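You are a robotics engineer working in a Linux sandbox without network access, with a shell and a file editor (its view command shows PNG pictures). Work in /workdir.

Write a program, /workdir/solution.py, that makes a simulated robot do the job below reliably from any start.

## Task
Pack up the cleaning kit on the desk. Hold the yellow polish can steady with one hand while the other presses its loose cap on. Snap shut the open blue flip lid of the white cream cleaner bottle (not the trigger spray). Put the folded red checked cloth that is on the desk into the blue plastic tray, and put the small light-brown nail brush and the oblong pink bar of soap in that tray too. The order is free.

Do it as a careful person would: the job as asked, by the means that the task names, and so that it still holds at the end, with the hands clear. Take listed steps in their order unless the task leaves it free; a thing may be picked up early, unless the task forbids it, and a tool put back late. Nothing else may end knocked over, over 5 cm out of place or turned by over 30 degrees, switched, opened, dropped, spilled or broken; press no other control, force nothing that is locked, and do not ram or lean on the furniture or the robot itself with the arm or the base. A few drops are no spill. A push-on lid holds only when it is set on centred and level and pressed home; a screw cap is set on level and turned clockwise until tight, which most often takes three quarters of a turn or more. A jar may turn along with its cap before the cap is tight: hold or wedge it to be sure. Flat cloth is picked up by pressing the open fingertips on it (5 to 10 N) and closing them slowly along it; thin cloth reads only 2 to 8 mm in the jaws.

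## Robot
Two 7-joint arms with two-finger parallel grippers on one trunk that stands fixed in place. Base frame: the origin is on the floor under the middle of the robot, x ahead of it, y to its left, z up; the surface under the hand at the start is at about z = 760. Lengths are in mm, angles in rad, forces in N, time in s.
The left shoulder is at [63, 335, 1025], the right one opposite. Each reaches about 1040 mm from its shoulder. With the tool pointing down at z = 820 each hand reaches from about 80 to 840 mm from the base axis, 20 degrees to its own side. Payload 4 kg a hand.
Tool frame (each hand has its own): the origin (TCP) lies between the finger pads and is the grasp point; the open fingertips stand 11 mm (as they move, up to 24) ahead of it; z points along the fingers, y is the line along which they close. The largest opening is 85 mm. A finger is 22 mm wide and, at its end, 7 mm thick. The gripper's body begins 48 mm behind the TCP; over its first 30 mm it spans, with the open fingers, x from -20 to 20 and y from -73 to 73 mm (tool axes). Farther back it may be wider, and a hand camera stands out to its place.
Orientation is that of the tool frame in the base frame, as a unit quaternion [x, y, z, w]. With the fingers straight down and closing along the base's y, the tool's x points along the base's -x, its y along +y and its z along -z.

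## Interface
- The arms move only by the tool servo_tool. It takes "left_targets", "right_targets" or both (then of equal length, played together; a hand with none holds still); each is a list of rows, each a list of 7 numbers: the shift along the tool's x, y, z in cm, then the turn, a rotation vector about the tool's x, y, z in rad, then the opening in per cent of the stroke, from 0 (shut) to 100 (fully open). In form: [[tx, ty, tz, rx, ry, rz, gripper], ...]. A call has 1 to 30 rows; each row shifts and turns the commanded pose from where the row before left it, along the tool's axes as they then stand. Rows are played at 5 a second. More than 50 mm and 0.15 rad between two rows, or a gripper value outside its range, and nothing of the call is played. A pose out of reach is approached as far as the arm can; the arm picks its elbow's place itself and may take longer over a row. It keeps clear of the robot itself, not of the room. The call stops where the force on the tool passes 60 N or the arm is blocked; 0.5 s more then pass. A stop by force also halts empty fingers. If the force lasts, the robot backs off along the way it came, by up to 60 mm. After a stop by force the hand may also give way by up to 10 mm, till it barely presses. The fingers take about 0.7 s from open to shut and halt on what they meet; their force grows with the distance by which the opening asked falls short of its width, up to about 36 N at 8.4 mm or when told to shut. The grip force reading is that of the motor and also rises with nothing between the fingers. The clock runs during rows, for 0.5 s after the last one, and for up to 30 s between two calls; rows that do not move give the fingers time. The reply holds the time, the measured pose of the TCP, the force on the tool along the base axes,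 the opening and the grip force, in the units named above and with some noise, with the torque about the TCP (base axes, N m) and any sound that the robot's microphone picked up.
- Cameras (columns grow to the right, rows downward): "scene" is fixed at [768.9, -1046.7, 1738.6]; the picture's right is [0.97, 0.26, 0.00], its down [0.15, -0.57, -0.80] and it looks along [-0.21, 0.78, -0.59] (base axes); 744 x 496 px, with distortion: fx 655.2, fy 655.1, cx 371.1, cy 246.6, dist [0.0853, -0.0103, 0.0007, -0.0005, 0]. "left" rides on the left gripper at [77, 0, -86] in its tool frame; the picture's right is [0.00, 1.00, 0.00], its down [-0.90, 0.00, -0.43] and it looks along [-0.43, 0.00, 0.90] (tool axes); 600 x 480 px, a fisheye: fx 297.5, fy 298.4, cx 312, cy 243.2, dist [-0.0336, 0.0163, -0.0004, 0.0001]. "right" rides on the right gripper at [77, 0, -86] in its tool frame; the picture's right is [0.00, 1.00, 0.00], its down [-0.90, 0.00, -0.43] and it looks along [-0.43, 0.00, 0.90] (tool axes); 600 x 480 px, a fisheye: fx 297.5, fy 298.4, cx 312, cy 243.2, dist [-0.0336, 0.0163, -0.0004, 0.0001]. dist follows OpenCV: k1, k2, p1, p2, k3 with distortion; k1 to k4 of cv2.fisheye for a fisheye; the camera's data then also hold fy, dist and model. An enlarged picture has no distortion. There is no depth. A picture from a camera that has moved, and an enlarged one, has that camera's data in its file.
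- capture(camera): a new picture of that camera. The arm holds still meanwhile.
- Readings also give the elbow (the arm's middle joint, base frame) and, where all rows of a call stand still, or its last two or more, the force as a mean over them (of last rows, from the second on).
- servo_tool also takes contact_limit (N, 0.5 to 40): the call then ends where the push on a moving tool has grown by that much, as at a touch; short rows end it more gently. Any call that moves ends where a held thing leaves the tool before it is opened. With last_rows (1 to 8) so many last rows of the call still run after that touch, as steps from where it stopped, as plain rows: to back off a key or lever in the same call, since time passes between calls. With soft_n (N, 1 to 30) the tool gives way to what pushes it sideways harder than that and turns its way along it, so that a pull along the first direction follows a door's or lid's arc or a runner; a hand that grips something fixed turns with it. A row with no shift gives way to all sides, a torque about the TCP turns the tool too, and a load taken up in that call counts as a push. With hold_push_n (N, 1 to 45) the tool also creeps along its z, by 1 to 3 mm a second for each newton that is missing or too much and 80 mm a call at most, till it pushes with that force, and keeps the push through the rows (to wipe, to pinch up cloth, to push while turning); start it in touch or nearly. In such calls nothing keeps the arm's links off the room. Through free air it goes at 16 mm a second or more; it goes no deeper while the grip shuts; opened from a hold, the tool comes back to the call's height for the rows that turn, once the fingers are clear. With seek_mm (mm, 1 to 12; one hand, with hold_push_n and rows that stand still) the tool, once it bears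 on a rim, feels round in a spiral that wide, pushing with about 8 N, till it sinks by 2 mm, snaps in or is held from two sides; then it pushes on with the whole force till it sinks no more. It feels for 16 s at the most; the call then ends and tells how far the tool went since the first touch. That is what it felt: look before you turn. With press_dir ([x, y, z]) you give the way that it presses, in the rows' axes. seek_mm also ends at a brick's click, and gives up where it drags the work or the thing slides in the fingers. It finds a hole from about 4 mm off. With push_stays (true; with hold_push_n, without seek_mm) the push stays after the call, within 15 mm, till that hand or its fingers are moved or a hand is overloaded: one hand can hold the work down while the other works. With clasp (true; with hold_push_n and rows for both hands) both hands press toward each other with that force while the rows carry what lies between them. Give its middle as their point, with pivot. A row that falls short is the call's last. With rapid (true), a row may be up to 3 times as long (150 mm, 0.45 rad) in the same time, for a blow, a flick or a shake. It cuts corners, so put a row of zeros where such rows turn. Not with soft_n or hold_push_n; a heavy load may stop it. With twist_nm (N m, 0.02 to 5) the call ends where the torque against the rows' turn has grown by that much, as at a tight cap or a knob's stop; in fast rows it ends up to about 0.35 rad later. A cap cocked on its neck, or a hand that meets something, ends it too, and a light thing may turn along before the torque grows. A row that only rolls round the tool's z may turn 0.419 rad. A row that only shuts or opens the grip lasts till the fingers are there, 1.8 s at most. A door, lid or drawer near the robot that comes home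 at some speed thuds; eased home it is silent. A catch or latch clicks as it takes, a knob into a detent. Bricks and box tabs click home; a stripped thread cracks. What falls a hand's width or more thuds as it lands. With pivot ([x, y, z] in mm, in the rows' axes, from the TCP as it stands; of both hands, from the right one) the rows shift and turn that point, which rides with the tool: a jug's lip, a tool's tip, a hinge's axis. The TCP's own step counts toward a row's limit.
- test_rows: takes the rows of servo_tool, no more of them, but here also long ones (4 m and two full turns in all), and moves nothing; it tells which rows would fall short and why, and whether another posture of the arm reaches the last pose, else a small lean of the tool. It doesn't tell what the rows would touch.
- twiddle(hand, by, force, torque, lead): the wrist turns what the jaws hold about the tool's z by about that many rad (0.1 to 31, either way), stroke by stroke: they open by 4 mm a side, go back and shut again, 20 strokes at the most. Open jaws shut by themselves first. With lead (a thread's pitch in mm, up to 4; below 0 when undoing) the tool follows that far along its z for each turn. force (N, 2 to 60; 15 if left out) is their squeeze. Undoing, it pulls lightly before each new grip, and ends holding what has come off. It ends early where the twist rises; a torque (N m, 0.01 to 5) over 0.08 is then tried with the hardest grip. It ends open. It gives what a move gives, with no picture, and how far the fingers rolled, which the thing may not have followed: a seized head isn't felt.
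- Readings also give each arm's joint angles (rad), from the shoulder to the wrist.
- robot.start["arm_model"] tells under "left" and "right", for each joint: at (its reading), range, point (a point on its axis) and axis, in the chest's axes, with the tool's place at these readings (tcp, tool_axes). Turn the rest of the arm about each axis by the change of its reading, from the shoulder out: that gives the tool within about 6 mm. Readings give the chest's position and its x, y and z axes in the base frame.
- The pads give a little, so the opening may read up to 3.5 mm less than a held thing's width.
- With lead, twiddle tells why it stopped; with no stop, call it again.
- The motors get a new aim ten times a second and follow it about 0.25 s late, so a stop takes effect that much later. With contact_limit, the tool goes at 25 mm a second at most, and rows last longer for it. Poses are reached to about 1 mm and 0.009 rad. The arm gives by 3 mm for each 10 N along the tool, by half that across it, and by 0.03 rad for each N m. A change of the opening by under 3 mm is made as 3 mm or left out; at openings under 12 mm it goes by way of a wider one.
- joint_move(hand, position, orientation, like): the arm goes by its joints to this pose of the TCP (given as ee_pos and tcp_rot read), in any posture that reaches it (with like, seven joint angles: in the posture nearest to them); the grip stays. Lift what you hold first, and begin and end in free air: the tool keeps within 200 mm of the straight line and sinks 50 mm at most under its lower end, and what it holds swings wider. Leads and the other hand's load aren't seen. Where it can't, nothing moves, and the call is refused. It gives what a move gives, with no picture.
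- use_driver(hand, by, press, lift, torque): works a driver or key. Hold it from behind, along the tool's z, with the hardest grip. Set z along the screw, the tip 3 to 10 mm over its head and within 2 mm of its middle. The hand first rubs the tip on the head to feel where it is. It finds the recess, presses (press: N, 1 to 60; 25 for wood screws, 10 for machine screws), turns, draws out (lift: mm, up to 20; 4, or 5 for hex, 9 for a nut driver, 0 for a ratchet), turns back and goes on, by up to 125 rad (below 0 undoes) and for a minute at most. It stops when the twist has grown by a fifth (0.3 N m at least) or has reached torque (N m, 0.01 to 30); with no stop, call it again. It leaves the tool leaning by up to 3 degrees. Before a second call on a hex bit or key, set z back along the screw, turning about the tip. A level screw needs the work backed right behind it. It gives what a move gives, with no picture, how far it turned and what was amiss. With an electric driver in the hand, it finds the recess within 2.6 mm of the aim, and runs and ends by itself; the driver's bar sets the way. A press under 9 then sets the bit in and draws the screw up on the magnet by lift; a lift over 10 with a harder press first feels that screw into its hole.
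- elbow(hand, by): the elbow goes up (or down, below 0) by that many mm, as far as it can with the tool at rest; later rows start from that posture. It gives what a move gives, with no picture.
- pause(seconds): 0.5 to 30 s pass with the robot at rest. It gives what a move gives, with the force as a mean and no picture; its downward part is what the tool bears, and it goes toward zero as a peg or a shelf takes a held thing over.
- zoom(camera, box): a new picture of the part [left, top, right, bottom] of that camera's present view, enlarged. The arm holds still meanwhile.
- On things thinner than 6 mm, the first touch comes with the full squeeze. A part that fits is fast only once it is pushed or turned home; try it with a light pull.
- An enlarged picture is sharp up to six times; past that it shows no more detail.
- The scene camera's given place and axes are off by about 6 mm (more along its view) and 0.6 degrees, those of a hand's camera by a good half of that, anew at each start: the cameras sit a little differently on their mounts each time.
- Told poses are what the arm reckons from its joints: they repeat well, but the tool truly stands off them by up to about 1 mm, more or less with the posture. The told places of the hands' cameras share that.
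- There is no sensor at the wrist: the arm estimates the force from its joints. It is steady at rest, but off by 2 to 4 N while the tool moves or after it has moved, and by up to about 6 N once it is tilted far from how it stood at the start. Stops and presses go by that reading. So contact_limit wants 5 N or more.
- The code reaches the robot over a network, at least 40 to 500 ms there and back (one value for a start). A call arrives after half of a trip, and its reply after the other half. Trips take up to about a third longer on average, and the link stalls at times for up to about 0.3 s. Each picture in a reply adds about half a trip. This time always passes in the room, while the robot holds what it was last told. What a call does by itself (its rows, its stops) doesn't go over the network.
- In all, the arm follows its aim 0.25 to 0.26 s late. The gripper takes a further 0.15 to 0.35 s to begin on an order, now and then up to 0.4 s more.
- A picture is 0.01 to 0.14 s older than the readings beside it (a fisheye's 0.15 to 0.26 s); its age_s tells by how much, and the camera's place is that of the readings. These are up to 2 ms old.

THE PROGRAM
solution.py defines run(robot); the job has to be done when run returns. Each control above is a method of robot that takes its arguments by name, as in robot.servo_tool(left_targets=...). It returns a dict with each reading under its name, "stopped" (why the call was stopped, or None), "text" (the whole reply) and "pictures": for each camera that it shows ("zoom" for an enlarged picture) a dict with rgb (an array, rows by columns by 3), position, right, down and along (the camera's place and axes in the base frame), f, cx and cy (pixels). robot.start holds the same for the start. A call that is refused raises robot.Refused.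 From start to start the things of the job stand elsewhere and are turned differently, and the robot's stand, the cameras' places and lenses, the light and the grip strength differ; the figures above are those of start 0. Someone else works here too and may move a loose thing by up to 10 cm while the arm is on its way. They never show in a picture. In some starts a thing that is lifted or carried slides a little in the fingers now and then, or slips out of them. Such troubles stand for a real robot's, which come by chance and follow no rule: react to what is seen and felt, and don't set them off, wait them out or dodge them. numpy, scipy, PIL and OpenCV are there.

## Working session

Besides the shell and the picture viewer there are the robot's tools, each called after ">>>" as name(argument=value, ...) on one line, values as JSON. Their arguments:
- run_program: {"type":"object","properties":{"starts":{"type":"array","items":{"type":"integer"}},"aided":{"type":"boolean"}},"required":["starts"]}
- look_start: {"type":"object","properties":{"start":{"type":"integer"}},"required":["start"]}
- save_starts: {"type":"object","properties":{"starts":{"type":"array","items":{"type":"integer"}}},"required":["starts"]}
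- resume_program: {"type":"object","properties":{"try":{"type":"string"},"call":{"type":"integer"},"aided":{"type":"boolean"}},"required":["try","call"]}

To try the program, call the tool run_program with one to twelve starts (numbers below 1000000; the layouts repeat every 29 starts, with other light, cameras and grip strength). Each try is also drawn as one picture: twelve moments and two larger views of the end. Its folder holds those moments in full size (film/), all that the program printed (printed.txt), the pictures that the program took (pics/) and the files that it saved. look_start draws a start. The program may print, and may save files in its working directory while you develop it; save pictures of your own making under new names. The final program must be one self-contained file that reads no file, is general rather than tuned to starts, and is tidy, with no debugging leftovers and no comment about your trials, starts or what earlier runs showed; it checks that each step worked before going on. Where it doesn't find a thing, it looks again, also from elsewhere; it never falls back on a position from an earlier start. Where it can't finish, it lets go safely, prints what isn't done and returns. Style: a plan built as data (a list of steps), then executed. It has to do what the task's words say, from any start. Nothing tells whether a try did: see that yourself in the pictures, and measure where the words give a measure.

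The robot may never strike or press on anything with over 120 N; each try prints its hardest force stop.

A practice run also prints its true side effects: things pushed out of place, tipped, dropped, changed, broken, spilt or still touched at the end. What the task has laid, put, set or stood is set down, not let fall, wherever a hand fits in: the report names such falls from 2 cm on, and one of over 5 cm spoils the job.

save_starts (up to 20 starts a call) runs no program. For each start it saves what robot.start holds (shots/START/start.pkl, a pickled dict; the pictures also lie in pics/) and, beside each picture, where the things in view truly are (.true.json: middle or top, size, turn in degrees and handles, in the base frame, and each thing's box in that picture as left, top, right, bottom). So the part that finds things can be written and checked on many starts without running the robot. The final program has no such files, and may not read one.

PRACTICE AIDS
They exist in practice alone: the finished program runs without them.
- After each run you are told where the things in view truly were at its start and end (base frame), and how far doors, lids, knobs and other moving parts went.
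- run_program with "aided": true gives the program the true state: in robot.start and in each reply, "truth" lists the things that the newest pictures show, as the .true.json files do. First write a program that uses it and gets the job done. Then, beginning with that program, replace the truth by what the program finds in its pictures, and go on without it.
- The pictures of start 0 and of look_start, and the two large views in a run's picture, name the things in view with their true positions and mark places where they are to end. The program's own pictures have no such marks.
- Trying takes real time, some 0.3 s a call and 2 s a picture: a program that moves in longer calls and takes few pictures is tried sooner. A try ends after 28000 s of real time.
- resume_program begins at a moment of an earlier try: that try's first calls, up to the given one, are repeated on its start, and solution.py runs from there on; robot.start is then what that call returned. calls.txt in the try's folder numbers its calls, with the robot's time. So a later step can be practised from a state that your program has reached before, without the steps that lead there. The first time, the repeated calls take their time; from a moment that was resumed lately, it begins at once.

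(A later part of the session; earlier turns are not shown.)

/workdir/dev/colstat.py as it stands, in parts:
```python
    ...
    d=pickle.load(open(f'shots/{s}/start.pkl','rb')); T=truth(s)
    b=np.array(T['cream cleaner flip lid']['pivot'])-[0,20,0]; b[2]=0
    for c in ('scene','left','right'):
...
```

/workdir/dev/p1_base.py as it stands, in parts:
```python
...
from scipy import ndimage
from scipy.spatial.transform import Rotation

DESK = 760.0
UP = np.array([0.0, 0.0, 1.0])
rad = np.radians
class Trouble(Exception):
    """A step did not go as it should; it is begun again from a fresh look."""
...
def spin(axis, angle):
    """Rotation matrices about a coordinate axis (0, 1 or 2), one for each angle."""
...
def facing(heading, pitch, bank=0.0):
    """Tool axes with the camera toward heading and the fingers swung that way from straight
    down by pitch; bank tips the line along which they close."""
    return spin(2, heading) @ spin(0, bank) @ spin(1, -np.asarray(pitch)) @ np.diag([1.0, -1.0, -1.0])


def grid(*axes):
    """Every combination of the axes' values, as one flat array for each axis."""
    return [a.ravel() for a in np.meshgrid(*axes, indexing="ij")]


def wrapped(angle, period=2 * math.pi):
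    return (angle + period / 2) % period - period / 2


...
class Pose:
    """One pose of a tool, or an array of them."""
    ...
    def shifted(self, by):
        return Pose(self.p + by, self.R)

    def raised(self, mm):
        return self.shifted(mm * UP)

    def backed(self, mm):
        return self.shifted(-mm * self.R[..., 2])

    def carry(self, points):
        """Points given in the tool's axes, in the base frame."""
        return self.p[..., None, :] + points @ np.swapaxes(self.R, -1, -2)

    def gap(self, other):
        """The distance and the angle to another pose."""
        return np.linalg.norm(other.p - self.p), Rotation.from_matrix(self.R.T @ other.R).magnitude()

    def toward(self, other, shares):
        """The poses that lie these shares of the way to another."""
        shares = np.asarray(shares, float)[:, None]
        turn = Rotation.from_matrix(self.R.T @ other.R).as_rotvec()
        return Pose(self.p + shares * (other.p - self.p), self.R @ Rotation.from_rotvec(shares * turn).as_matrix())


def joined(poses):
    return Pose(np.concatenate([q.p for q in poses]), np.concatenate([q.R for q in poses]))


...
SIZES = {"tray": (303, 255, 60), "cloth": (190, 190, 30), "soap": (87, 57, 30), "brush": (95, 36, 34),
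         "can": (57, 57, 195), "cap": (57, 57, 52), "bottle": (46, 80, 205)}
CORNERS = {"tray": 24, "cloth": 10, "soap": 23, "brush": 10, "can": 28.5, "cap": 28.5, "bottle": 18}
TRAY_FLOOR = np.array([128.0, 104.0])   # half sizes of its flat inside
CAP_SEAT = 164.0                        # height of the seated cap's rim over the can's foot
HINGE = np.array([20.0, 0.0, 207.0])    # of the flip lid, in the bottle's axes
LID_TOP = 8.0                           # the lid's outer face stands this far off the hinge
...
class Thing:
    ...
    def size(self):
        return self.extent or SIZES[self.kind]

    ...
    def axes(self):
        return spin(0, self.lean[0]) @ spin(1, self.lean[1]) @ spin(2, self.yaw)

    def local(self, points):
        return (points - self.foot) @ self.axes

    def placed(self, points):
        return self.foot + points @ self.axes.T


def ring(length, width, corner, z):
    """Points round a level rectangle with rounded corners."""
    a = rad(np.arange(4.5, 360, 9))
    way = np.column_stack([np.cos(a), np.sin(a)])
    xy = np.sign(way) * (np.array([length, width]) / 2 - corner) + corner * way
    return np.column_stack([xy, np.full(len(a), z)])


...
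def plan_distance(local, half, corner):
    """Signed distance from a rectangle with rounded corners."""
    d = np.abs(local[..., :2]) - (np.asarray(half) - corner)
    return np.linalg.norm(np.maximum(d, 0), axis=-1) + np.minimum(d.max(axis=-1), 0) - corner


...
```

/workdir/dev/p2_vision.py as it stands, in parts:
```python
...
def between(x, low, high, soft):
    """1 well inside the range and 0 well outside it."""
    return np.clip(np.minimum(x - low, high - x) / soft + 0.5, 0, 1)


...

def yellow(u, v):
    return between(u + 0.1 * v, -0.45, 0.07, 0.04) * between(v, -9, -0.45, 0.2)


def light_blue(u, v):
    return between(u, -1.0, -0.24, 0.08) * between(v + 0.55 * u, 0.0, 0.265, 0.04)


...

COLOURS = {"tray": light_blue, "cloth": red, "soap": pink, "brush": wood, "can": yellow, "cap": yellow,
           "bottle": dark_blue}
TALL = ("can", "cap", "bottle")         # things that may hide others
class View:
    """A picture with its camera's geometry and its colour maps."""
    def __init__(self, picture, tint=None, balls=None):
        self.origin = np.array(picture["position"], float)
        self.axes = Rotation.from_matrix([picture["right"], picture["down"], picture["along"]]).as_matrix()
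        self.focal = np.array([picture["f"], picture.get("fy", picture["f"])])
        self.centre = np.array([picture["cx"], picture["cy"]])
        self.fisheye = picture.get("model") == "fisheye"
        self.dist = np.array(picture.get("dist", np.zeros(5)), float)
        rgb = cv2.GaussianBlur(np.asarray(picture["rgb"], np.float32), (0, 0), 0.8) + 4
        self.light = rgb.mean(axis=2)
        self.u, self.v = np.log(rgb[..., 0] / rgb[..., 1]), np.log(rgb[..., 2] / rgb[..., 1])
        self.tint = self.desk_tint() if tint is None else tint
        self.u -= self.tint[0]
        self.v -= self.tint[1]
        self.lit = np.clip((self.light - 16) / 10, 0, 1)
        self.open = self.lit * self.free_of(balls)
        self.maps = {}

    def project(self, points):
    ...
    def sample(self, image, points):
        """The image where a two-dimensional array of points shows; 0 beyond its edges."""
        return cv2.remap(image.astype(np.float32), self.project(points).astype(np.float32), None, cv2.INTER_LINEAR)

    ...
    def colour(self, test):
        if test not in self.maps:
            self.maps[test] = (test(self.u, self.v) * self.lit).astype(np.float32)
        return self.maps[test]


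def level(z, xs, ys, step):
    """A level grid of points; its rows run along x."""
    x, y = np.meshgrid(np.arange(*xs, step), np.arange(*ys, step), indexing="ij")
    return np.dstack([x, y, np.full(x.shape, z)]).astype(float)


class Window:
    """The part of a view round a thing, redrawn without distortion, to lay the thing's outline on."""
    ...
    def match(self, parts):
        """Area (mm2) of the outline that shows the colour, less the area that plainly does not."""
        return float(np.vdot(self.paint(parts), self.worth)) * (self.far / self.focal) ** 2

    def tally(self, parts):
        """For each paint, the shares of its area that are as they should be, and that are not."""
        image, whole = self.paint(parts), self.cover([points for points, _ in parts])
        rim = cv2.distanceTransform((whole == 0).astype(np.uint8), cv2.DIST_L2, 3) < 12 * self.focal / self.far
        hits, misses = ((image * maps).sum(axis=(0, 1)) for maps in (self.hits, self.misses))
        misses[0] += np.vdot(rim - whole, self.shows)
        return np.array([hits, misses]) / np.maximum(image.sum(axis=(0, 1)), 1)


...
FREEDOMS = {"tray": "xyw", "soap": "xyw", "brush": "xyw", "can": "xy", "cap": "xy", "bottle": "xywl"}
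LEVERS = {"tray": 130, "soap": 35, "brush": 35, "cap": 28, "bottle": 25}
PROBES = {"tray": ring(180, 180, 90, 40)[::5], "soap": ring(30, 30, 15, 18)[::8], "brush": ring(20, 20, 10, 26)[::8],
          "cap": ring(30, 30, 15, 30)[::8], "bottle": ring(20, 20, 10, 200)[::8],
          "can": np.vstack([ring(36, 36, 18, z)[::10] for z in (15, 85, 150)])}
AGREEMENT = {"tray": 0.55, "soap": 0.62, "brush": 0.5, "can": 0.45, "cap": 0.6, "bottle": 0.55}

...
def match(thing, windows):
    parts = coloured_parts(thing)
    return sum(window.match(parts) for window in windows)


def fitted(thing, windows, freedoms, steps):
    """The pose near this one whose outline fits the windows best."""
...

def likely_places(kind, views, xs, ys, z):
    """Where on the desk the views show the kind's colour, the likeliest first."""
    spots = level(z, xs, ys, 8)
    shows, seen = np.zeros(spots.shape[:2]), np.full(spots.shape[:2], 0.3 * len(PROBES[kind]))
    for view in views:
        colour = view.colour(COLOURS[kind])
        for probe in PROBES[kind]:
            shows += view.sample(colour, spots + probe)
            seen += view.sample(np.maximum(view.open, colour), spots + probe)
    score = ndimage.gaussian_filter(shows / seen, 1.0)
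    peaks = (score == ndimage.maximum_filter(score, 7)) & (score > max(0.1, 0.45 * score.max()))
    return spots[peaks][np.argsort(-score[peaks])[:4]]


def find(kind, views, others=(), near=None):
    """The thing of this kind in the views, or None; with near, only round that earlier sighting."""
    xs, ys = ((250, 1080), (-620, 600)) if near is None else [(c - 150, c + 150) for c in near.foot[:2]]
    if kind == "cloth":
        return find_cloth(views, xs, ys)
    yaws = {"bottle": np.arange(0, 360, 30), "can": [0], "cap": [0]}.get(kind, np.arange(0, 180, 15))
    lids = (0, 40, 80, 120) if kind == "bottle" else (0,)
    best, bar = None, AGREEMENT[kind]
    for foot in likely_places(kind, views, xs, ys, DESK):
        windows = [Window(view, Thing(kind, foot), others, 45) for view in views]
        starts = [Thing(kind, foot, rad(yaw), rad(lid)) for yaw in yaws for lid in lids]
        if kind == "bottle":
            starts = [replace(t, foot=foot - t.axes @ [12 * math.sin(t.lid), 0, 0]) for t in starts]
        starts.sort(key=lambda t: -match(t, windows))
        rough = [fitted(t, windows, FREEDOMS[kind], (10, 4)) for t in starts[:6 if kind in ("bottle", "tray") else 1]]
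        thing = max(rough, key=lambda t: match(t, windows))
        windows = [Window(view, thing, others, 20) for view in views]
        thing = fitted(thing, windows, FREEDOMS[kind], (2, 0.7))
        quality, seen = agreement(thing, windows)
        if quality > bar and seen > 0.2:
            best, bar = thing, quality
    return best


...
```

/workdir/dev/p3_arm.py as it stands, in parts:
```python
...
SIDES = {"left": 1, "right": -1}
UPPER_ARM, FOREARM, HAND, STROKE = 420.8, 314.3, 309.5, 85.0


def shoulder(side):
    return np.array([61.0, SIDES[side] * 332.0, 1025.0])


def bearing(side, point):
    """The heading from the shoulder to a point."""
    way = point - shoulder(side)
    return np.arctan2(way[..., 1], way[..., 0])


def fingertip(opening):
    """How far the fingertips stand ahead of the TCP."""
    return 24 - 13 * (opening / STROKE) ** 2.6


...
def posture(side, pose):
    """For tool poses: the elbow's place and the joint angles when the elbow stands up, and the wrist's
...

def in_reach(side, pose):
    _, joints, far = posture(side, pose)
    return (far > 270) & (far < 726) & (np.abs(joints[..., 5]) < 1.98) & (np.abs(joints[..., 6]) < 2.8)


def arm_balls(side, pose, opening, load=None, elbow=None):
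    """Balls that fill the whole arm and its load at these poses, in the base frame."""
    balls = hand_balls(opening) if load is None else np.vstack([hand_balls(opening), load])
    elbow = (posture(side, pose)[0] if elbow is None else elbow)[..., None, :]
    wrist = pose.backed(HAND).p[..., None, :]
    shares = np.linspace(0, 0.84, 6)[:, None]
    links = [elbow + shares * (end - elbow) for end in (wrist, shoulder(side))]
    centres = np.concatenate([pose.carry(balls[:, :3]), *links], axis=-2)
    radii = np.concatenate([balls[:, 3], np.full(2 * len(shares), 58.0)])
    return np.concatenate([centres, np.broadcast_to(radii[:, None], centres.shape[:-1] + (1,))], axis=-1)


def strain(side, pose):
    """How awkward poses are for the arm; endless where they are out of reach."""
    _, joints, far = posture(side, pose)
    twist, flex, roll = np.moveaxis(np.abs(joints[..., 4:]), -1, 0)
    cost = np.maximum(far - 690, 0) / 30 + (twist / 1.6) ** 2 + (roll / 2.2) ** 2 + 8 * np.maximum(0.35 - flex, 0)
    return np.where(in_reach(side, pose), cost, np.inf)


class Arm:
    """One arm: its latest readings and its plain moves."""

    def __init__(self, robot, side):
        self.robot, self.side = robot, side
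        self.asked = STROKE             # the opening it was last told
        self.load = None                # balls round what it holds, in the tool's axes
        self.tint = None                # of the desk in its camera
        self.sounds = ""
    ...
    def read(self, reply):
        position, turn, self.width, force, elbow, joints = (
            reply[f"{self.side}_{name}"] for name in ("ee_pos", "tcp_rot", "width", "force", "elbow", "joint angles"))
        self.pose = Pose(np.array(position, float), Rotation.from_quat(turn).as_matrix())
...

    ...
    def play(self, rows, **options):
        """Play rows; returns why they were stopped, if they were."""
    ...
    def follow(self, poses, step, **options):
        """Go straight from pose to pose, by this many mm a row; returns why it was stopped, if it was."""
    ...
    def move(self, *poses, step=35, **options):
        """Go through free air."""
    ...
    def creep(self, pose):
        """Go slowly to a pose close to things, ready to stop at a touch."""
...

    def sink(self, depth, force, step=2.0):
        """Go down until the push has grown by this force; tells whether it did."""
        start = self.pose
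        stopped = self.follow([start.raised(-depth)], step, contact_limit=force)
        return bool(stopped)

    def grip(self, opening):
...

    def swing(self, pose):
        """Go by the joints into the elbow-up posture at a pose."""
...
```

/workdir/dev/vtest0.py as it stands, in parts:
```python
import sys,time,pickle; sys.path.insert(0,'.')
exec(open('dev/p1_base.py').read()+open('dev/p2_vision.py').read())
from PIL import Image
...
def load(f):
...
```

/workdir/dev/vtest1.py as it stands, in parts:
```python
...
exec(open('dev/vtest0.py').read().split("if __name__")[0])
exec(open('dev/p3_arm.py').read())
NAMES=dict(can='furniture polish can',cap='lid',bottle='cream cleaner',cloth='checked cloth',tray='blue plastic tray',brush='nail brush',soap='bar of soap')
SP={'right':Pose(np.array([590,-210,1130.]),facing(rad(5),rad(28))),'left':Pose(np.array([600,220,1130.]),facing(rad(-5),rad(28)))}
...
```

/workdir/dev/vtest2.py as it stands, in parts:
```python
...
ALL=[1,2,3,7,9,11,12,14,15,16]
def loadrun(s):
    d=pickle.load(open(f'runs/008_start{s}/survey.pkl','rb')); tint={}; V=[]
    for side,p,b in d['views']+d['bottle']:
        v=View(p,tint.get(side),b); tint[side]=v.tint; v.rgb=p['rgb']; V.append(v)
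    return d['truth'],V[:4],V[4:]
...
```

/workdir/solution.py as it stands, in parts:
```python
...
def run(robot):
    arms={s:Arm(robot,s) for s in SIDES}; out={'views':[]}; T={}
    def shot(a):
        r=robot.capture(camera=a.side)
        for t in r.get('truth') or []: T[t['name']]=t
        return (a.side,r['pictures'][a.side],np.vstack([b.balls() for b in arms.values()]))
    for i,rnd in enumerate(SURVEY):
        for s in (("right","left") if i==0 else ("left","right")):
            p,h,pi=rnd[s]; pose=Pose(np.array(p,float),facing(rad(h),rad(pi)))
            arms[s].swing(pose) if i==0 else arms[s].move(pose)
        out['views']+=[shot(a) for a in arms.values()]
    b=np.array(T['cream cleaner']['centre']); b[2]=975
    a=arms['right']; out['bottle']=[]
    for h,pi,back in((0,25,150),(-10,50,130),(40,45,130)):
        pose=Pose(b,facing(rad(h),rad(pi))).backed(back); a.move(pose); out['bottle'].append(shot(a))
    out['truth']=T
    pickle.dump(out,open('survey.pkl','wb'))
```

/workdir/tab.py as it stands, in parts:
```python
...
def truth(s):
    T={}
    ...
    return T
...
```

View /workdir/view/b.png

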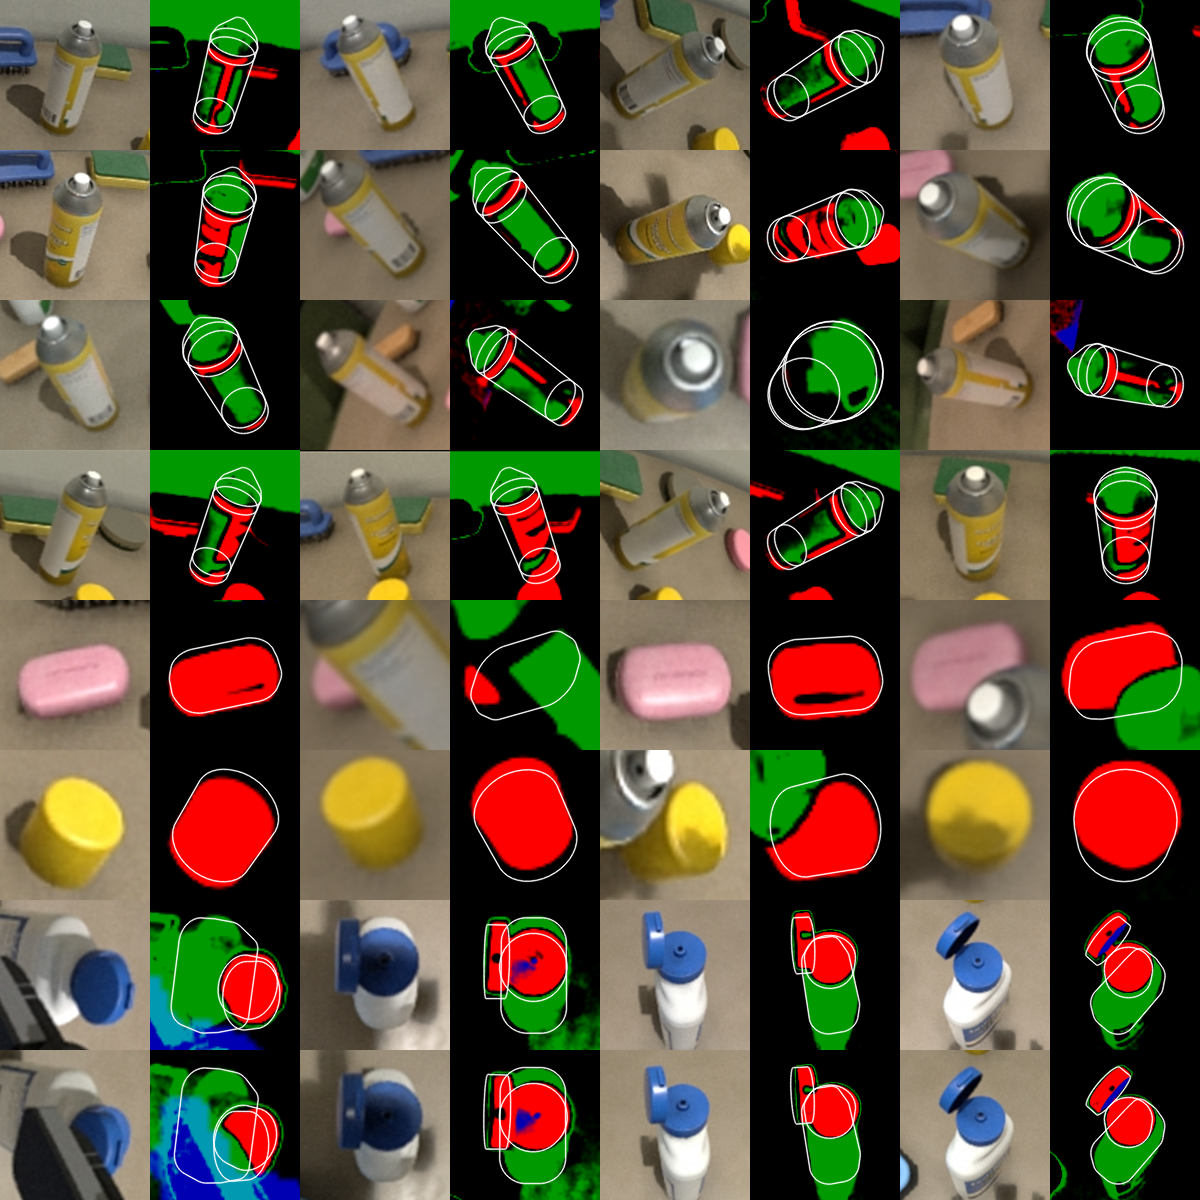

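```bash
cd /workdir && python3 - <<'EOF'
s=open('dev/p2_vision.py').read()
s=s.replace('''def yellow(u, v):
    return between(u + 0.1 * v, -0.45, 0.07, 0.04) * between(v, -9, -0.45, 0.2)
''','''def yellow(u, v):
    return between(u + 0.1 * v, -0.45, 0.05, 0.04) * between(v, -9, -0.27, 0.2)


def deep_yellow(u, v):
    return between(u + 0.1 * v, -0.45, 0.07, 0.04) * between(v, -9, -0.55, 0.25)
''')
s=s.replace('''"can": yellow, "cap": yellow,
           "bottle": dark_blue}''','''"can": yellow,
           "cap": deep_yellow, "bottle": dark_blue}''')
s=s.replace('np.array([picture["cx"], picture["cy"]])','np.array([picture["cx"], picture["cy"]]) - 0.5')
a=s.index('PROBES = {'); b=s.index('AGREEMENT = ')
s=s[:a]+'''# Circles (radius, height) on which a thing shows these colours however it is turned.
PROBES = {"tray": [(light_blue, 110, 50)], "soap": [(pink, 15, 18)], "brush": [(wood, 10, 26)],
          "cap": [(deep_yellow, 15, 30)], "bottle": [(dark_blue, 10, 200), (white, 24, 165)],
          "can": [(yellow, 28, 15), (yellow, 28, 153), (white, 12, 178)]}
'''+s[b:]
a=s.index('def likely_places'); b=s.index('def find(kind')
s=s[:a]+'''def likely_places(kind, views, xs, ys, z):
    """Where on the desk the views show the kind's colours, the likeliest first."""
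    spots = level(z, xs, ys, 8)
    score = 1
    for test, radius, height in PROBES[kind]:
        shows, seen = 0, 2
        for view, probe in itertools.product(views, ring(2 * radius, 2 * radius, radius, height)[::5]):
            layers = view.sample(np.dstack([view.colour(test), np.maximum(view.open, view.colour(test))]), spots + probe)
            shows, seen = shows + layers[..., 0], seen + layers[..., 1]
        score = score * ndimage.gaussian_filter(shows / seen, 1.0) ** (1 / len(PROBES[kind]))
    peaks = (score == ndimage.maximum_filter(score, 7)) & (score > max(0.08, 0.4 * score.max()))
    return spots[peaks][np.argsort(-score[peaks])[:4]]


'''+s[b:]
a=s.index('    yaws = {"bottle"'); b=s.index('        thing = max(rough')
s=s[:a]+'''    best, bar = None, AGREEMENT[kind]
    for foot in likely_places(kind, views, xs, ys, DESK):
        windows = [Window(view, Thing(kind, foot), others, 45) for view in views]
        guesses = [max(group, key=lambda t: match(t, windows)) for group in first_guesses(kind, foot)]
        rough = [fitted(guess, windows, FREEDOMS[kind], (10, 4)) for guess in guesses]
'''+s[b:]
s=s.replace('''def find(kind, views''','''def first_guesses(kind, foot):
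    """Groups of poses at this place; the best of each group is worth fitting."""
    if kind == "bottle":
        return [[Thing(kind, foot, rad(quarter + yaw), rad(lid)) for yaw in (-30, 0, 30) for lid in lids]
                for quarter in (0, 90, 180, 270) for lids in ((0, 20), (55, 80, 110, 140))]
    if kind in ("can", "cap"):
        return [[Thing(kind, foot)]]
    return [[Thing(kind, foot, rad(quarter + yaw)) for yaw in range(0, 90, 15)] for quarter in (0, 90)]


def find(kind, views''')
s=s.replace('''        misses[0] += np.vdot(rim - whole, self.shows)
        return np.array([hits, misses]) / np.maximum(image.sum(axis=(0, 1)), 1)''','''        spills = np.vdot(rim - whole, self.shows) / max(whole.sum(), 1)
        return np.array([hits, misses]) / np.maximum(image.sum(axis=(0, 1)), 1) + [[0, 0, 0], [spills, 0, 0]]''')
open('dev/p2_vision.py','w').write(s)
EOF
python3 dev/vtest2.py
```

```text
1: can 2,-3 q0.70 bottle -2,-1,3d lid78 q0.81 cap 1,-3 q0.87 tray -1,-1,-1d q0.85 cloth 8,-1,0d soap 3,0,-1d q0.88 brush 3,-3,-2d q0.85 t4.2
       bottle -1,1,6d lid61 q0.73  bottle -3,1,-7d lid81 q0.80  bottle 0,-1,6d lid77 q0.82  bottle -1,1,-3d lid81 q0.78
2: can 1,3 q0.66 bottle 3,2,6d lid78 q0.83 cap 3,3 q0.89 tray 0,3,-0d q0.83 cloth 8,5,0d soap 1,2,-0d q0.87 brush 0,1,1d q0.86 t4.4
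       bottle 2,1,4d lid60 q0.76  bottle 5,0,-8d lid81 q0.84  bottle 2,5,9d lid80 q0.83  bottle 3,0,-2d lid81 q0.79
3: can 5,-0 q0.72 bottle 2,1,2d lid80 q0.82 cap 4,1 q0.86 tray 2,1,1d q0.85 cloth 7,1,3d soap 3,-0,1d q0.85 brush 3,-0,-1d q0.88 t3.9
       bottle 1,0,3d lid64 q0.75  bottle 1,0,-9d lid83 q0.83  bottle 2,1,6d lid78 q0.83  bottle 1,0,0d lid81 q0.80
7: can 3,1 q0.63 bottle 1,-3,1d lid80 q0.78 cap 4,-1 q0.86 tray 0,0,-0d q0.89 cloth 6,-1,0d soap 1,1,-4d q0.83 brush 2,1,1d q0.82 t4.4
       bottle 0,-2,3d lid64 q0.76  bottle -1,-1,177d lid0 q0.78  bottle 3,-1,5d lid78 q0.83  bottle 0,-3,-1d lid81 q0.81
9: can 3,3 q0.63 bottle 2,-1,-7d lid83 q0.80 cap 3,1 q0.83 tray 0,4,-2d q0.82 cloth 8,7,0d soap 2,2,-0d q0.87 brush 1,3,2d q0.80 t4.7
       bottle 3,-1,3d lid81 q0.75  bottle 3,-1,-6d lid81 q0.83  bottle 3,3,7d lid80 q0.83  bottle 3,-1,-3d lid83 q0.81
11: can 3,4 q0.52 bottle 0,-2,-2d lid11 q0.79 cap 1,-1 q0.76 tray -4,2,-1d q0.87 cloth 2,9,0d soap -4,0,-2d q0.76 brush -1,1,1d q0.83 t4.2
       bottle 3,-3,3d lid80 q0.77  bottle 1,-3,-5d lid83 q0.84  bottle 5,-2,5d lid83 q0.82  bottle 2,-3,-2d lid82 q0.82
12: can 0,-0 q0.57 bottle 0,1,4d lid77 q0.80 cap 1,1 q0.83 tray -1,-3,0d q0.86 cloth 4,-1,0d soap 1,-2,-2d q0.82 brush 1,-2,-4d q0.81 t4.6
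       bottle -1,2,6d lid55 q0.74  bottle -2,1,-5d lid83 q0.81  bottle -1,1,8d lid78 q0.75  bottle -2,1,-1d lid83 q0.79
14: can 0,0 q0.67 bottle 0,0,5d lid80 q0.76 cap 1,-1 q0.84 tray -3,3,-1d q0.82 cloth 6,-1,0d soap -1,-0,-2d q0.84 brush 0,0,1d q0.74 t4.5
       bottle 2,-1,-0d lid83 q0.73  bottle 2,-1,-5d lid83 q0.81  bottle 3,1,7d lid80 q0.82  bottle 2,-1,-3d lid83 q0.79
15: can 7,1 q0.66 bottle 0,3,5d lid79 q0.80 cap 4,3 q0.85 tray 1,3,0d q0.90 cloth 5,7,4d soap 4,8,0d q0.85 brush 3,5,-0d q0.88 t4.1
       bottle 1,3,2d lid80 q0.76  bottle 1,1,-7d lid83 q0.84  bottle -1,3,5d lid80 q0.83  bottle 1,2,-3d lid81 q0.82
16: can 4,-6 q0.69 bottle 2,-4,0d lid78 q0.81 cap 4,-4 q0.84 tray 0,-2,0d q0.82 cloth 8,-8,4d soap 0,-3,3d q0.81 brush 2,-3,2d q0.72 t3.8
       bottle -1,-3,8d lid52 q0.76  bottle -2,-5,-8d lid82 q0.82  bottle 2,-3,7d lid78 q0.82  bottle -1,-4,-3d lid80 q0.80
```

```bash
cd /workdir && cat > dev/p4_clutter.py <<'EOF'


class Clutter:
    """Whatever else stands on the desk, and the wall: what is left when every line of sight that
    ends on the bare desk is carved out of the room."""
    STEP, XS, YS, HEIGHT = 10, (200, 1250), (-800, 700), 300

    def __init__(self, views, things):
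        bare, strange = [], []
        for view in views:
            known = np.zeros(view.light.shape, np.uint8)
            for thing in things:
                length, width, height = thing.size
                hull = [ring(length + 16, width + 16, CORNERS[thing.kind], z) for z in (0, height + 10)]
                cv2.fillConvexPoly(known, cv2.convexHull(view.project(thing.placed(np.vstack(hull))).astype(np.int32)), 1)
            bare.append(view.colour(desk_brown) * view.open)
            strange.append((view.open - bare[-1]) * (1 - known))

        def shown(maps, height):
            spots = level(DESK + height, self.XS, self.YS, self.STEP)
            return np.array([view.sample(image, spots) > 0.6 for view, image in zip(views, maps)])

        top = ndimage.binary_opening(shown(bare, 0).sum(axis=0) >= 2, iterations=2)
        labels = ndimage.label(top)[0]
        top = labels == np.argmax(np.bincount(labels[top]))
        desk = np.zeros(top.shape, np.uint8)
        cv2.fillConvexPoly(desk, cv2.convexHull(np.argwhere(top)[:, ::-1].astype(np.int32)), 1)
        standing = ndimage.binary_opening((desk > 0) & (shown(strange, 8).sum(axis=0) >= 2), np.ones((2, 2)))
        solid = np.zeros(top.shape + (45,), bool)
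        for layer in range(self.HEIGHT // self.STEP):
            standing &= ~shown(bare, self.STEP * layer + 8).any(axis=0)
            solid[..., layer] = standing
        solid[np.flatnonzero(desk.any(axis=1))[-1] + 1:] = True
        self.heights = solid.sum(axis=2) * self.STEP
        self.field = ndimage.distance_transform_edt(~solid, self.STEP) - self.STEP / 2

    def distance(self, points):
        cells = (points - [self.XS[0], self.YS[0], DESK + self.STEP / 2]) / self.STEP
        return ndimage.map_coordinates(self.field, np.moveaxis(cells, -1, 0), order=1, mode="nearest")
EOF
cat > dev/vt4.py <<'EOF'
exec(open('dev/vtest2.py').read().split("\n#MAIN")[0]); exec(open('dev/p4_clutter.py').read())
def things(s): return [Thing(k,f,y,l,extent=e) for k,f,y,l,e in pickle.load(open(f'runs/008_start{s}/found.pkl','rb'))]
#MAIN
ims=[]
for s in ALL:
    T,V,B=loadrun(s); t0=time.process_time(); c=Clutter(V,things(s)); 
    im=cv2.applyColorMap(np.clip(c.heights*255/300,0,255).astype(np.uint8),cv2.COLORMAP_JET); im[c.heights==0]=0
    im=cv2.resize(im,None,fx=3,fy=3,interpolation=cv2.INTER_NEAREST)
    for t in things(s):
        P=t.placed(ring(t.size[0],t.size[1],CORNERS[t.kind],0)); cv2.polylines(im,[np.column_stack([(P[:,1]+805)*.3,(P[:,0]-195)*.3]).astype(np.int32)],True,(255,255,255),1)
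    ims.append(im[::-1,::-1][20:280,:400]); 
print(time.process_time()-t0)
T,V,B=loadrun(12)
ex=[cv2.resize(np.where(v.colour(desk_brown)[...,None]>.6,v.rgb//3,v.rgb),(400,260))[...,::-1] for v in V[2:]]
ims+=ex
cv2.imwrite('view/a.png',np.vstack([np.hstack(ims[i:i+4]) for i in (0,4,8)]))
EOF
python3 dev/vt4.py
```

```text
0.2156279780000001
```

View /workdir/view/a.png

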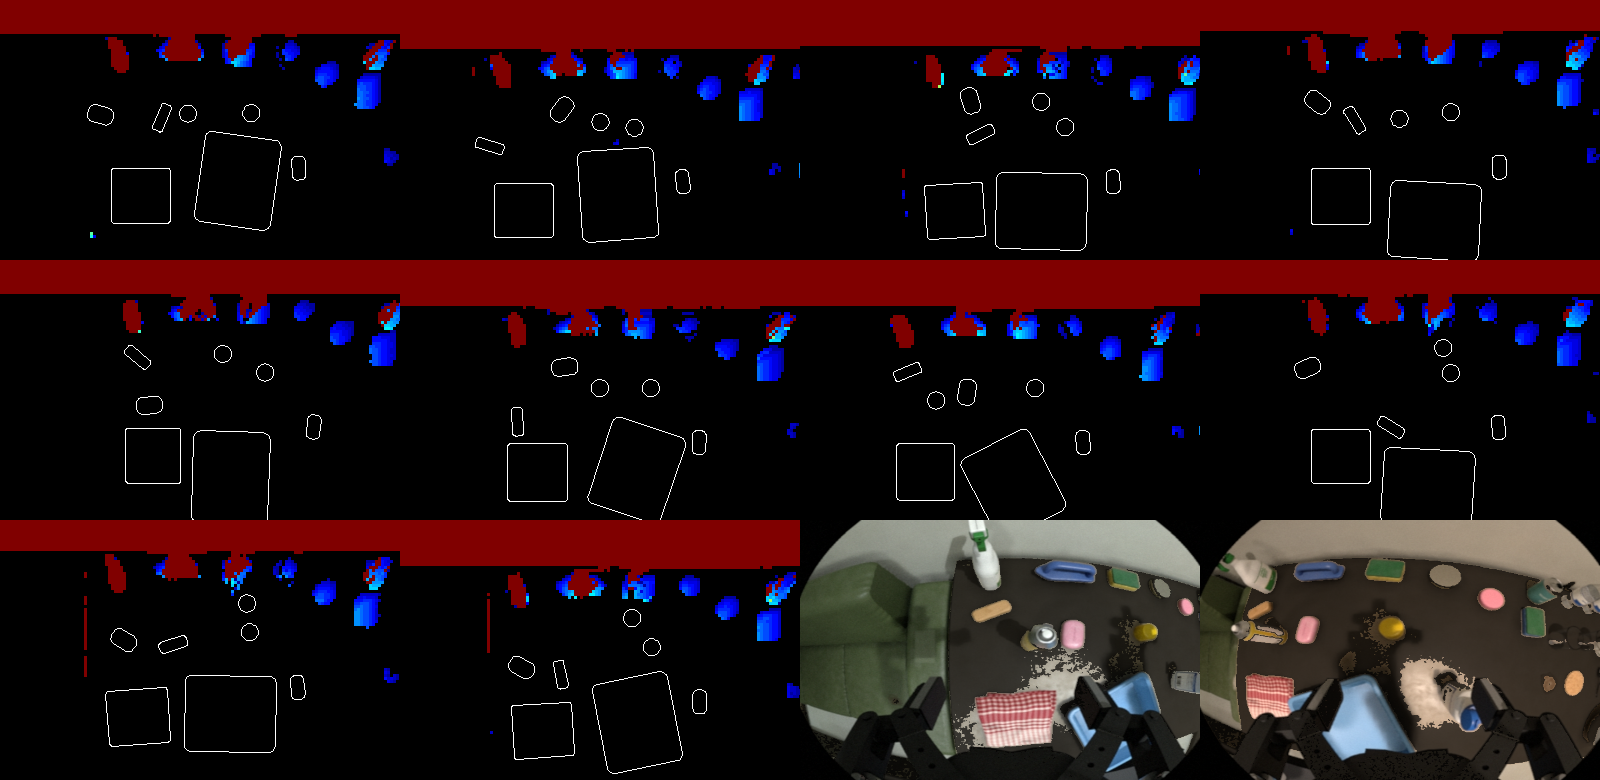

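```bash
cd /workdir && python3 - <<'EOF'
s=open('dev/p4_clutter.py').read()
s=s.replace('''        standing = ndimage.binary_opening((desk > 0) & (shown(strange, 8).sum(axis=0) >= 2), np.ones((2, 2)))
''','''        self.inland = ndimage.distance_transform_edt(desk, self.STEP)
        standing = ndimage.binary_opening((self.inland > 20) & (shown(strange, 8).sum(axis=0) >= 2), np.ones((2, 2)))
''')
s=s.replace('''        self.heights = solid.sum(axis=2) * self.STEP
''','')
s=s.replace('''    def distance(self, points):
        cells = (points - [self.XS[0], self.YS[0], DESK + self.STEP / 2]) / self.STEP
        return ndimage.map_coordinates(self.field, np.moveaxis(cells, -1, 0), order=1, mode="nearest")
''','''    def look_up(self, table, points):
        cells = (points - [self.XS[0], self.YS[0], DESK + self.STEP / 2]) / self.STEP
        return ndimage.map_coordinates(table, np.moveaxis(cells, -1, 0)[:table.ndim], order=1, mode="nearest")

    def distance(self, points):
        return self.look_up(self.field, points)

    def edge_distance(self, point):
        """How far a point lies in from the desk's edges."""
        return self.look_up(self.inland, point[None])[0]
''')
open('dev/p4_clutter.py','w').write(s)
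s=open('dev/p1_base.py').read()
s=s.replace("from scipy.spatial.transform import Rotation\n","from scipy.spatial.distance import cdist\nfrom scipy.spatial.transform import Rotation\n")
s=s.replace('''    def gap(self, other):''','''    def attitude(self):
        """The heading and the pitch, as facing takes them."""
        return math.atan2(self.R[0, 1], -self.R[1, 1]), math.atan2(self.R[2, 0], -self.R[2, 2])

    def gap(self, other):''')
open('dev/p1_base.py','w').write(s)
s=open('dev/p3_arm.py').read()
a=s.index('def in_reach'); b=s.index('def arm_balls')
s=s[:a]+'''def in_reach(joints, far, longest):
    return (far > 265) & (far < longest) & (np.abs(joints[..., 5]) < 1.98) & (np.abs(joints[..., 6]) < 2.85)


def strain(side, pose, wrist):
    """How awkward poses are with the wrist bent this way; endless where they are out of reach."""
    _, joints, far = posture(side, pose)
    twist, flex, roll = np.moveaxis(joints[..., 4:], -1, 0)
    cost = np.maximum(far - 690, 0) / 30 + (twist / 1.5) ** 2 + (roll / 2.2) ** 2 + 5 * np.maximum(0.4 - wrist * flex, 0)
    return np.where(in_reach(joints, far, 725) & (wrist * flex > 0.18) & (np.abs(twist) < 1.4), cost, np.inf)


'''+s[b:]
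a=s.index('def strain(side, pose):'); b=s.index('class Arm:')
s=s[:a]+s[b:]
s=s.replace("UPPER_ARM, FOREARM, HAND, STROKE = 420.8, 314.3, 309.5, 85.0\n","UPPER_ARM, FOREARM, HAND, STROKE = 420.8, 314.3, 309.5, 85.0\nDOWN, LEVEL = 1, -1                     # the ways the wrist bends: to work from above, or from the side\n")
s=s.replace('''        start = self.pose
        stopped = self.follow([start.raised(-depth)], step, contact_limit=force)
        return bool(stopped)
''','''        return bool(self.follow([self.pose.raised(-depth)], step, contact_limit=force))
''')
open('dev/p3_arm.py','w').write(s)
EOF
cat > dev/p5_desk.py <<'EOF'


# --------------------------------------------------------------------------- what is known, and getting about

def station(x, y, heading, pitch):
    return Pose(np.array([x, y, DESK + 370.0]), facing(rad(heading), rad(pitch)))


RESTS = {DOWN: {"left": station(430, 430, -12, 25), "right": station(430, -460, 12, 25)},
         LEVEL: {"left": station(700, 380, 4, 88), "right": station(700, -380, -4, 88)}}
LOOKOUTS = [("right", station(440, -340, 5, 36)), ("left", station(440, 120, -5, 36)),
            ("left", station(640, 300, 0, 28)), ("right", station(640, -140, 5, 28))]
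MORE_LOOKOUTS = [("right", station(400, -200, 20, 8)), ("left", station(400, 260, -20, 8)),
                 ("right", station(730, -300, 10, 32)), ("left", station(730, 90, -15, 36))]
KINDS = ("can", "bottle", "cap", "tray", "cloth", "soap", "brush")
# Balls (x, y, z, radius) round a thing that hangs in the fingers, in its own axes.
FILLINGS = {"soap": [(-17, 0, 15, 31), (17, 0, 15, 31)], "brush": [(x, 0, 18, 25) for x in (-28, 0, 28)],
            "cap": [(0, 0, 26, 37)], "can": [(0, 0, z, 31) for z in (31, 65, 100, 135, 168)],
            "cloth": [(0, 0, -20, 55), (-50, 0, -55, 55), (50, 0, -55, 55)]}


def filling(thing, grasp):
    """The balls round a thing, in the axes of the tool that takes it."""
    balls = np.array(FILLINGS[thing.kind], float)
    return np.column_stack([(thing.placed(balls[:, :3]) - grasp.p) @ grasp.R, balls[:, 3]])


class Desk:
    """The arms, the things as last seen, and the ways between them."""

    def __init__(self, robot):
        self.robot = robot
        self.arms = {side: Arm(robot, side) for side in SIDES}
        self.things = {}
        self.clutter = None
        self.fastened = set()           # the things whose lid or cap was heard and seen to be home
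        self.can_home = None            # where the can stood before it was first shifted

    def other(self, arm):
        return next(each for each in self.arms.values() if each is not arm)

    # ---- seeing

    def look(self, arm):
        picture = self.robot.capture(camera=arm.side)["pictures"][arm.side]
        view = View(picture, arm.tint, np.vstack([each.balls(loaded=False) for each in self.arms.values()]))
        arm.tint = view.tint
        return view

    def note(self, kind, views, near=None):
        """Find a thing in the views and keep its place; returns it, or None."""
        thing = find(kind, views, [each for each in self.things.values() if each.kind != kind], near)
        if thing:
            self.things[kind] = thing
        return thing

    def sight(self, kind, views):
        """The thing, found anew round where it was."""
        thing = self.note(kind, views, self.things[kind])
        if not thing:
            del self.things[kind]
            raise Trouble(f"the {kind} is not where it was")
        return thing

    def tour(self, lookouts):
        views = []
        for side, pose in lookouts:
            self.travel(self.arms[side], pose)
            views.append(self.look(self.arms[side]))
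        return views

    def survey(self, kinds):
        """Look over the whole desk for these things, from further places where one stays hidden."""
        views = self.tour(LOOKOUTS)
        missing = [kind for kind in kinds if not self.note(kind, views)]
        if missing:
            more = self.tour(MORE_LOOKOUTS)
            for kind in missing:
                if not (self.note(kind, views + more) or self.note(kind, more)):
                    self.things.pop(kind, None)
        if self.clutter is None:
            self.clutter = Clutter(views, self.things.values())

    def locate(self, kind):
        if kind not in self.things:
            for arm in self.arms.values():
                self.park(arm)
            self.survey([each for each in KINDS if each == kind or not self.fastened & {"can"} or each not in ("can", "cap")])
        if kind not in self.things:
            raise Trouble(f"the {kind} is nowhere to be seen")
        return self.things[kind]

    # ---- judging poses

    def clearance(self, balls, skip=(), other=None):
        """For each set of balls, its least gap to the things, the clutter and the other arm's balls."""
        centres, radii = balls[..., :3], balls[..., 3]
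        gaps = [distance(thing, centres) for kind, thing in self.things.items() if kind not in skip]
        gaps.append(radii + 20 + 10 * (centres[..., 2] - radii - DESK))   # fingertips may all but touch the desk
        if self.clutter:
            gaps.append(self.clutter.distance(centres))
        if other is not None:
            gaps.append((cdist(centres.reshape(-1, 3), other[:, :3]) - other[:, 3]).min(axis=1).reshape(radii.shape) - 8)
        return (np.min(gaps, axis=0) - radii).min(axis=-1)

    def rate(self, side, stages, opening, skip=(), other=None, wrist=DOWN, least=6):
        """A cost for each candidate, whose poses are given stage by stage; endless for those that won't do."""
        cost = np.max([strain(side, poses, wrist) for poses in stages], axis=0)
        fit = np.isfinite(cost)
        if fit.any():
            gap = np.min([self.clearance(arm_balls(side, poses[fit], opening), skip, other) for poses in stages], axis=0)
            cost[fit] += np.where(gap < least, np.inf, (np.maximum(28 - gap, 0) / 12) ** 2)
        return cost

    # ---- getting about

    def route(self, arm, goal):
        """The shortest clear way to a pose, as a list of corners."""
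        def lifted(pose, height):
            return pose.raised(max(DESK + height - pose.p[2], 0))

        other = self.other(arm).balls()
        best, lowest = None, np.inf
        for height, out, into, bent in itertools.product((0, 110, 160, 220, 290, 360), (0, 90), (0, 90), (False, True)):
            way = [arm.pose, arm.pose.backed(out), lifted(arm.pose.backed(out), height),
                   lifted(goal.backed(into), height), goal.backed(into), goal]
            if bent:
                middle = 0.85 * (way[2].p + way[3].p) / 2 + 0.15 * shoulder(arm.side)
                pitch = min(arm.pose.attitude()[1], goal.attitude()[1])
                way.insert(3, lifted(Pose(middle, facing(bearing(arm.side, middle), pitch)), height))
            legs = [(a, b, math.ceil(max(a.gap(b)[0] / 15, a.gap(b)[1] / 0.06))) for a, b in zip(way, way[1:])]
            poses = joined([a.toward(b, np.linspace(0, 1, count + 1)) for a, b, count in legs])
            _, joints, far = posture(arm.side, poses)
            if not in_reach(joints, far, max(731, far[0] + 1)).all() or np.abs(np.diff(joints, axis=0)).max() > 0.5:
                continue
            gaps = self.clearance(arm_balls(arm.side, poses, arm.asked if arm.load is None else arm.width, arm.load),
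                                  other=other)
            cost = len(gaps) + ((np.maximum(40 - gaps, 0) / 10) ** 2).sum()
            if gaps.min() > min(8, gaps[0] - 2, gaps[-1] - 2) and cost < lowest:
                best, lowest = [b for _, b, count in legs if count], cost
        if best is None:
            raise Trouble(f"there is no clear way for the {arm.side} hand")
        return best

    def travel(self, arm, goal):
        """Take a hand to a pose; the wrist changes its bend high up at the hand's resting place."""
        now, then = (DOWN if posture(arm.side, pose)[1][5] > 0 else LEVEL for pose in (arm.pose, goal))
        if now != then:
            self.travel(arm, RESTS[now][arm.side])
            arm.swing(RESTS[then][arm.side])
        if max(arm.pose.gap(goal)[0], 100 * arm.pose.gap(goal)[1]) > 2:
            arm.move(*self.route(arm, goal), step=35 if arm.load is None else 25)

    def park(self, arm):
        rest = RESTS[DOWN][arm.side]
        self.travel(arm, rest)
        if np.abs(arm.joints - posture(arm.side, rest)[1]).max() > 0.4:
            arm.swing(rest)

    def close_in(self, arm, kind, grasp, distances, wrist=DOWN):
        """Go up to a grasp along the fingers, looking from each distance; returns the grasp as it came to be."""
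        self.travel(arm, grasp.backed(distances[0]))
        for back in (*distances[1:], 0):
            before = self.things[kind]
            after = self.sight(kind, [self.look(arm)])
            turn = wrapped(after.yaw - before.yaw, math.pi) if kind in ("soap", "brush") else 0.0
            grasp = Pose(after.foot + spin(2, turn) @ (grasp.p - before.foot), spin(2, turn) @ grasp.R)
            gap = self.clearance(arm_balls(arm.side, grasp, arm.asked)[None], (kind,), self.other(arm).balls())[0]
            if np.linalg.norm(after.foot - before.foot) > (40 if kind == "cloth" else 20) or abs(turn) > 0.3 or gap < 1:
                raise Trouble(f"the {kind} is not quite where it was")
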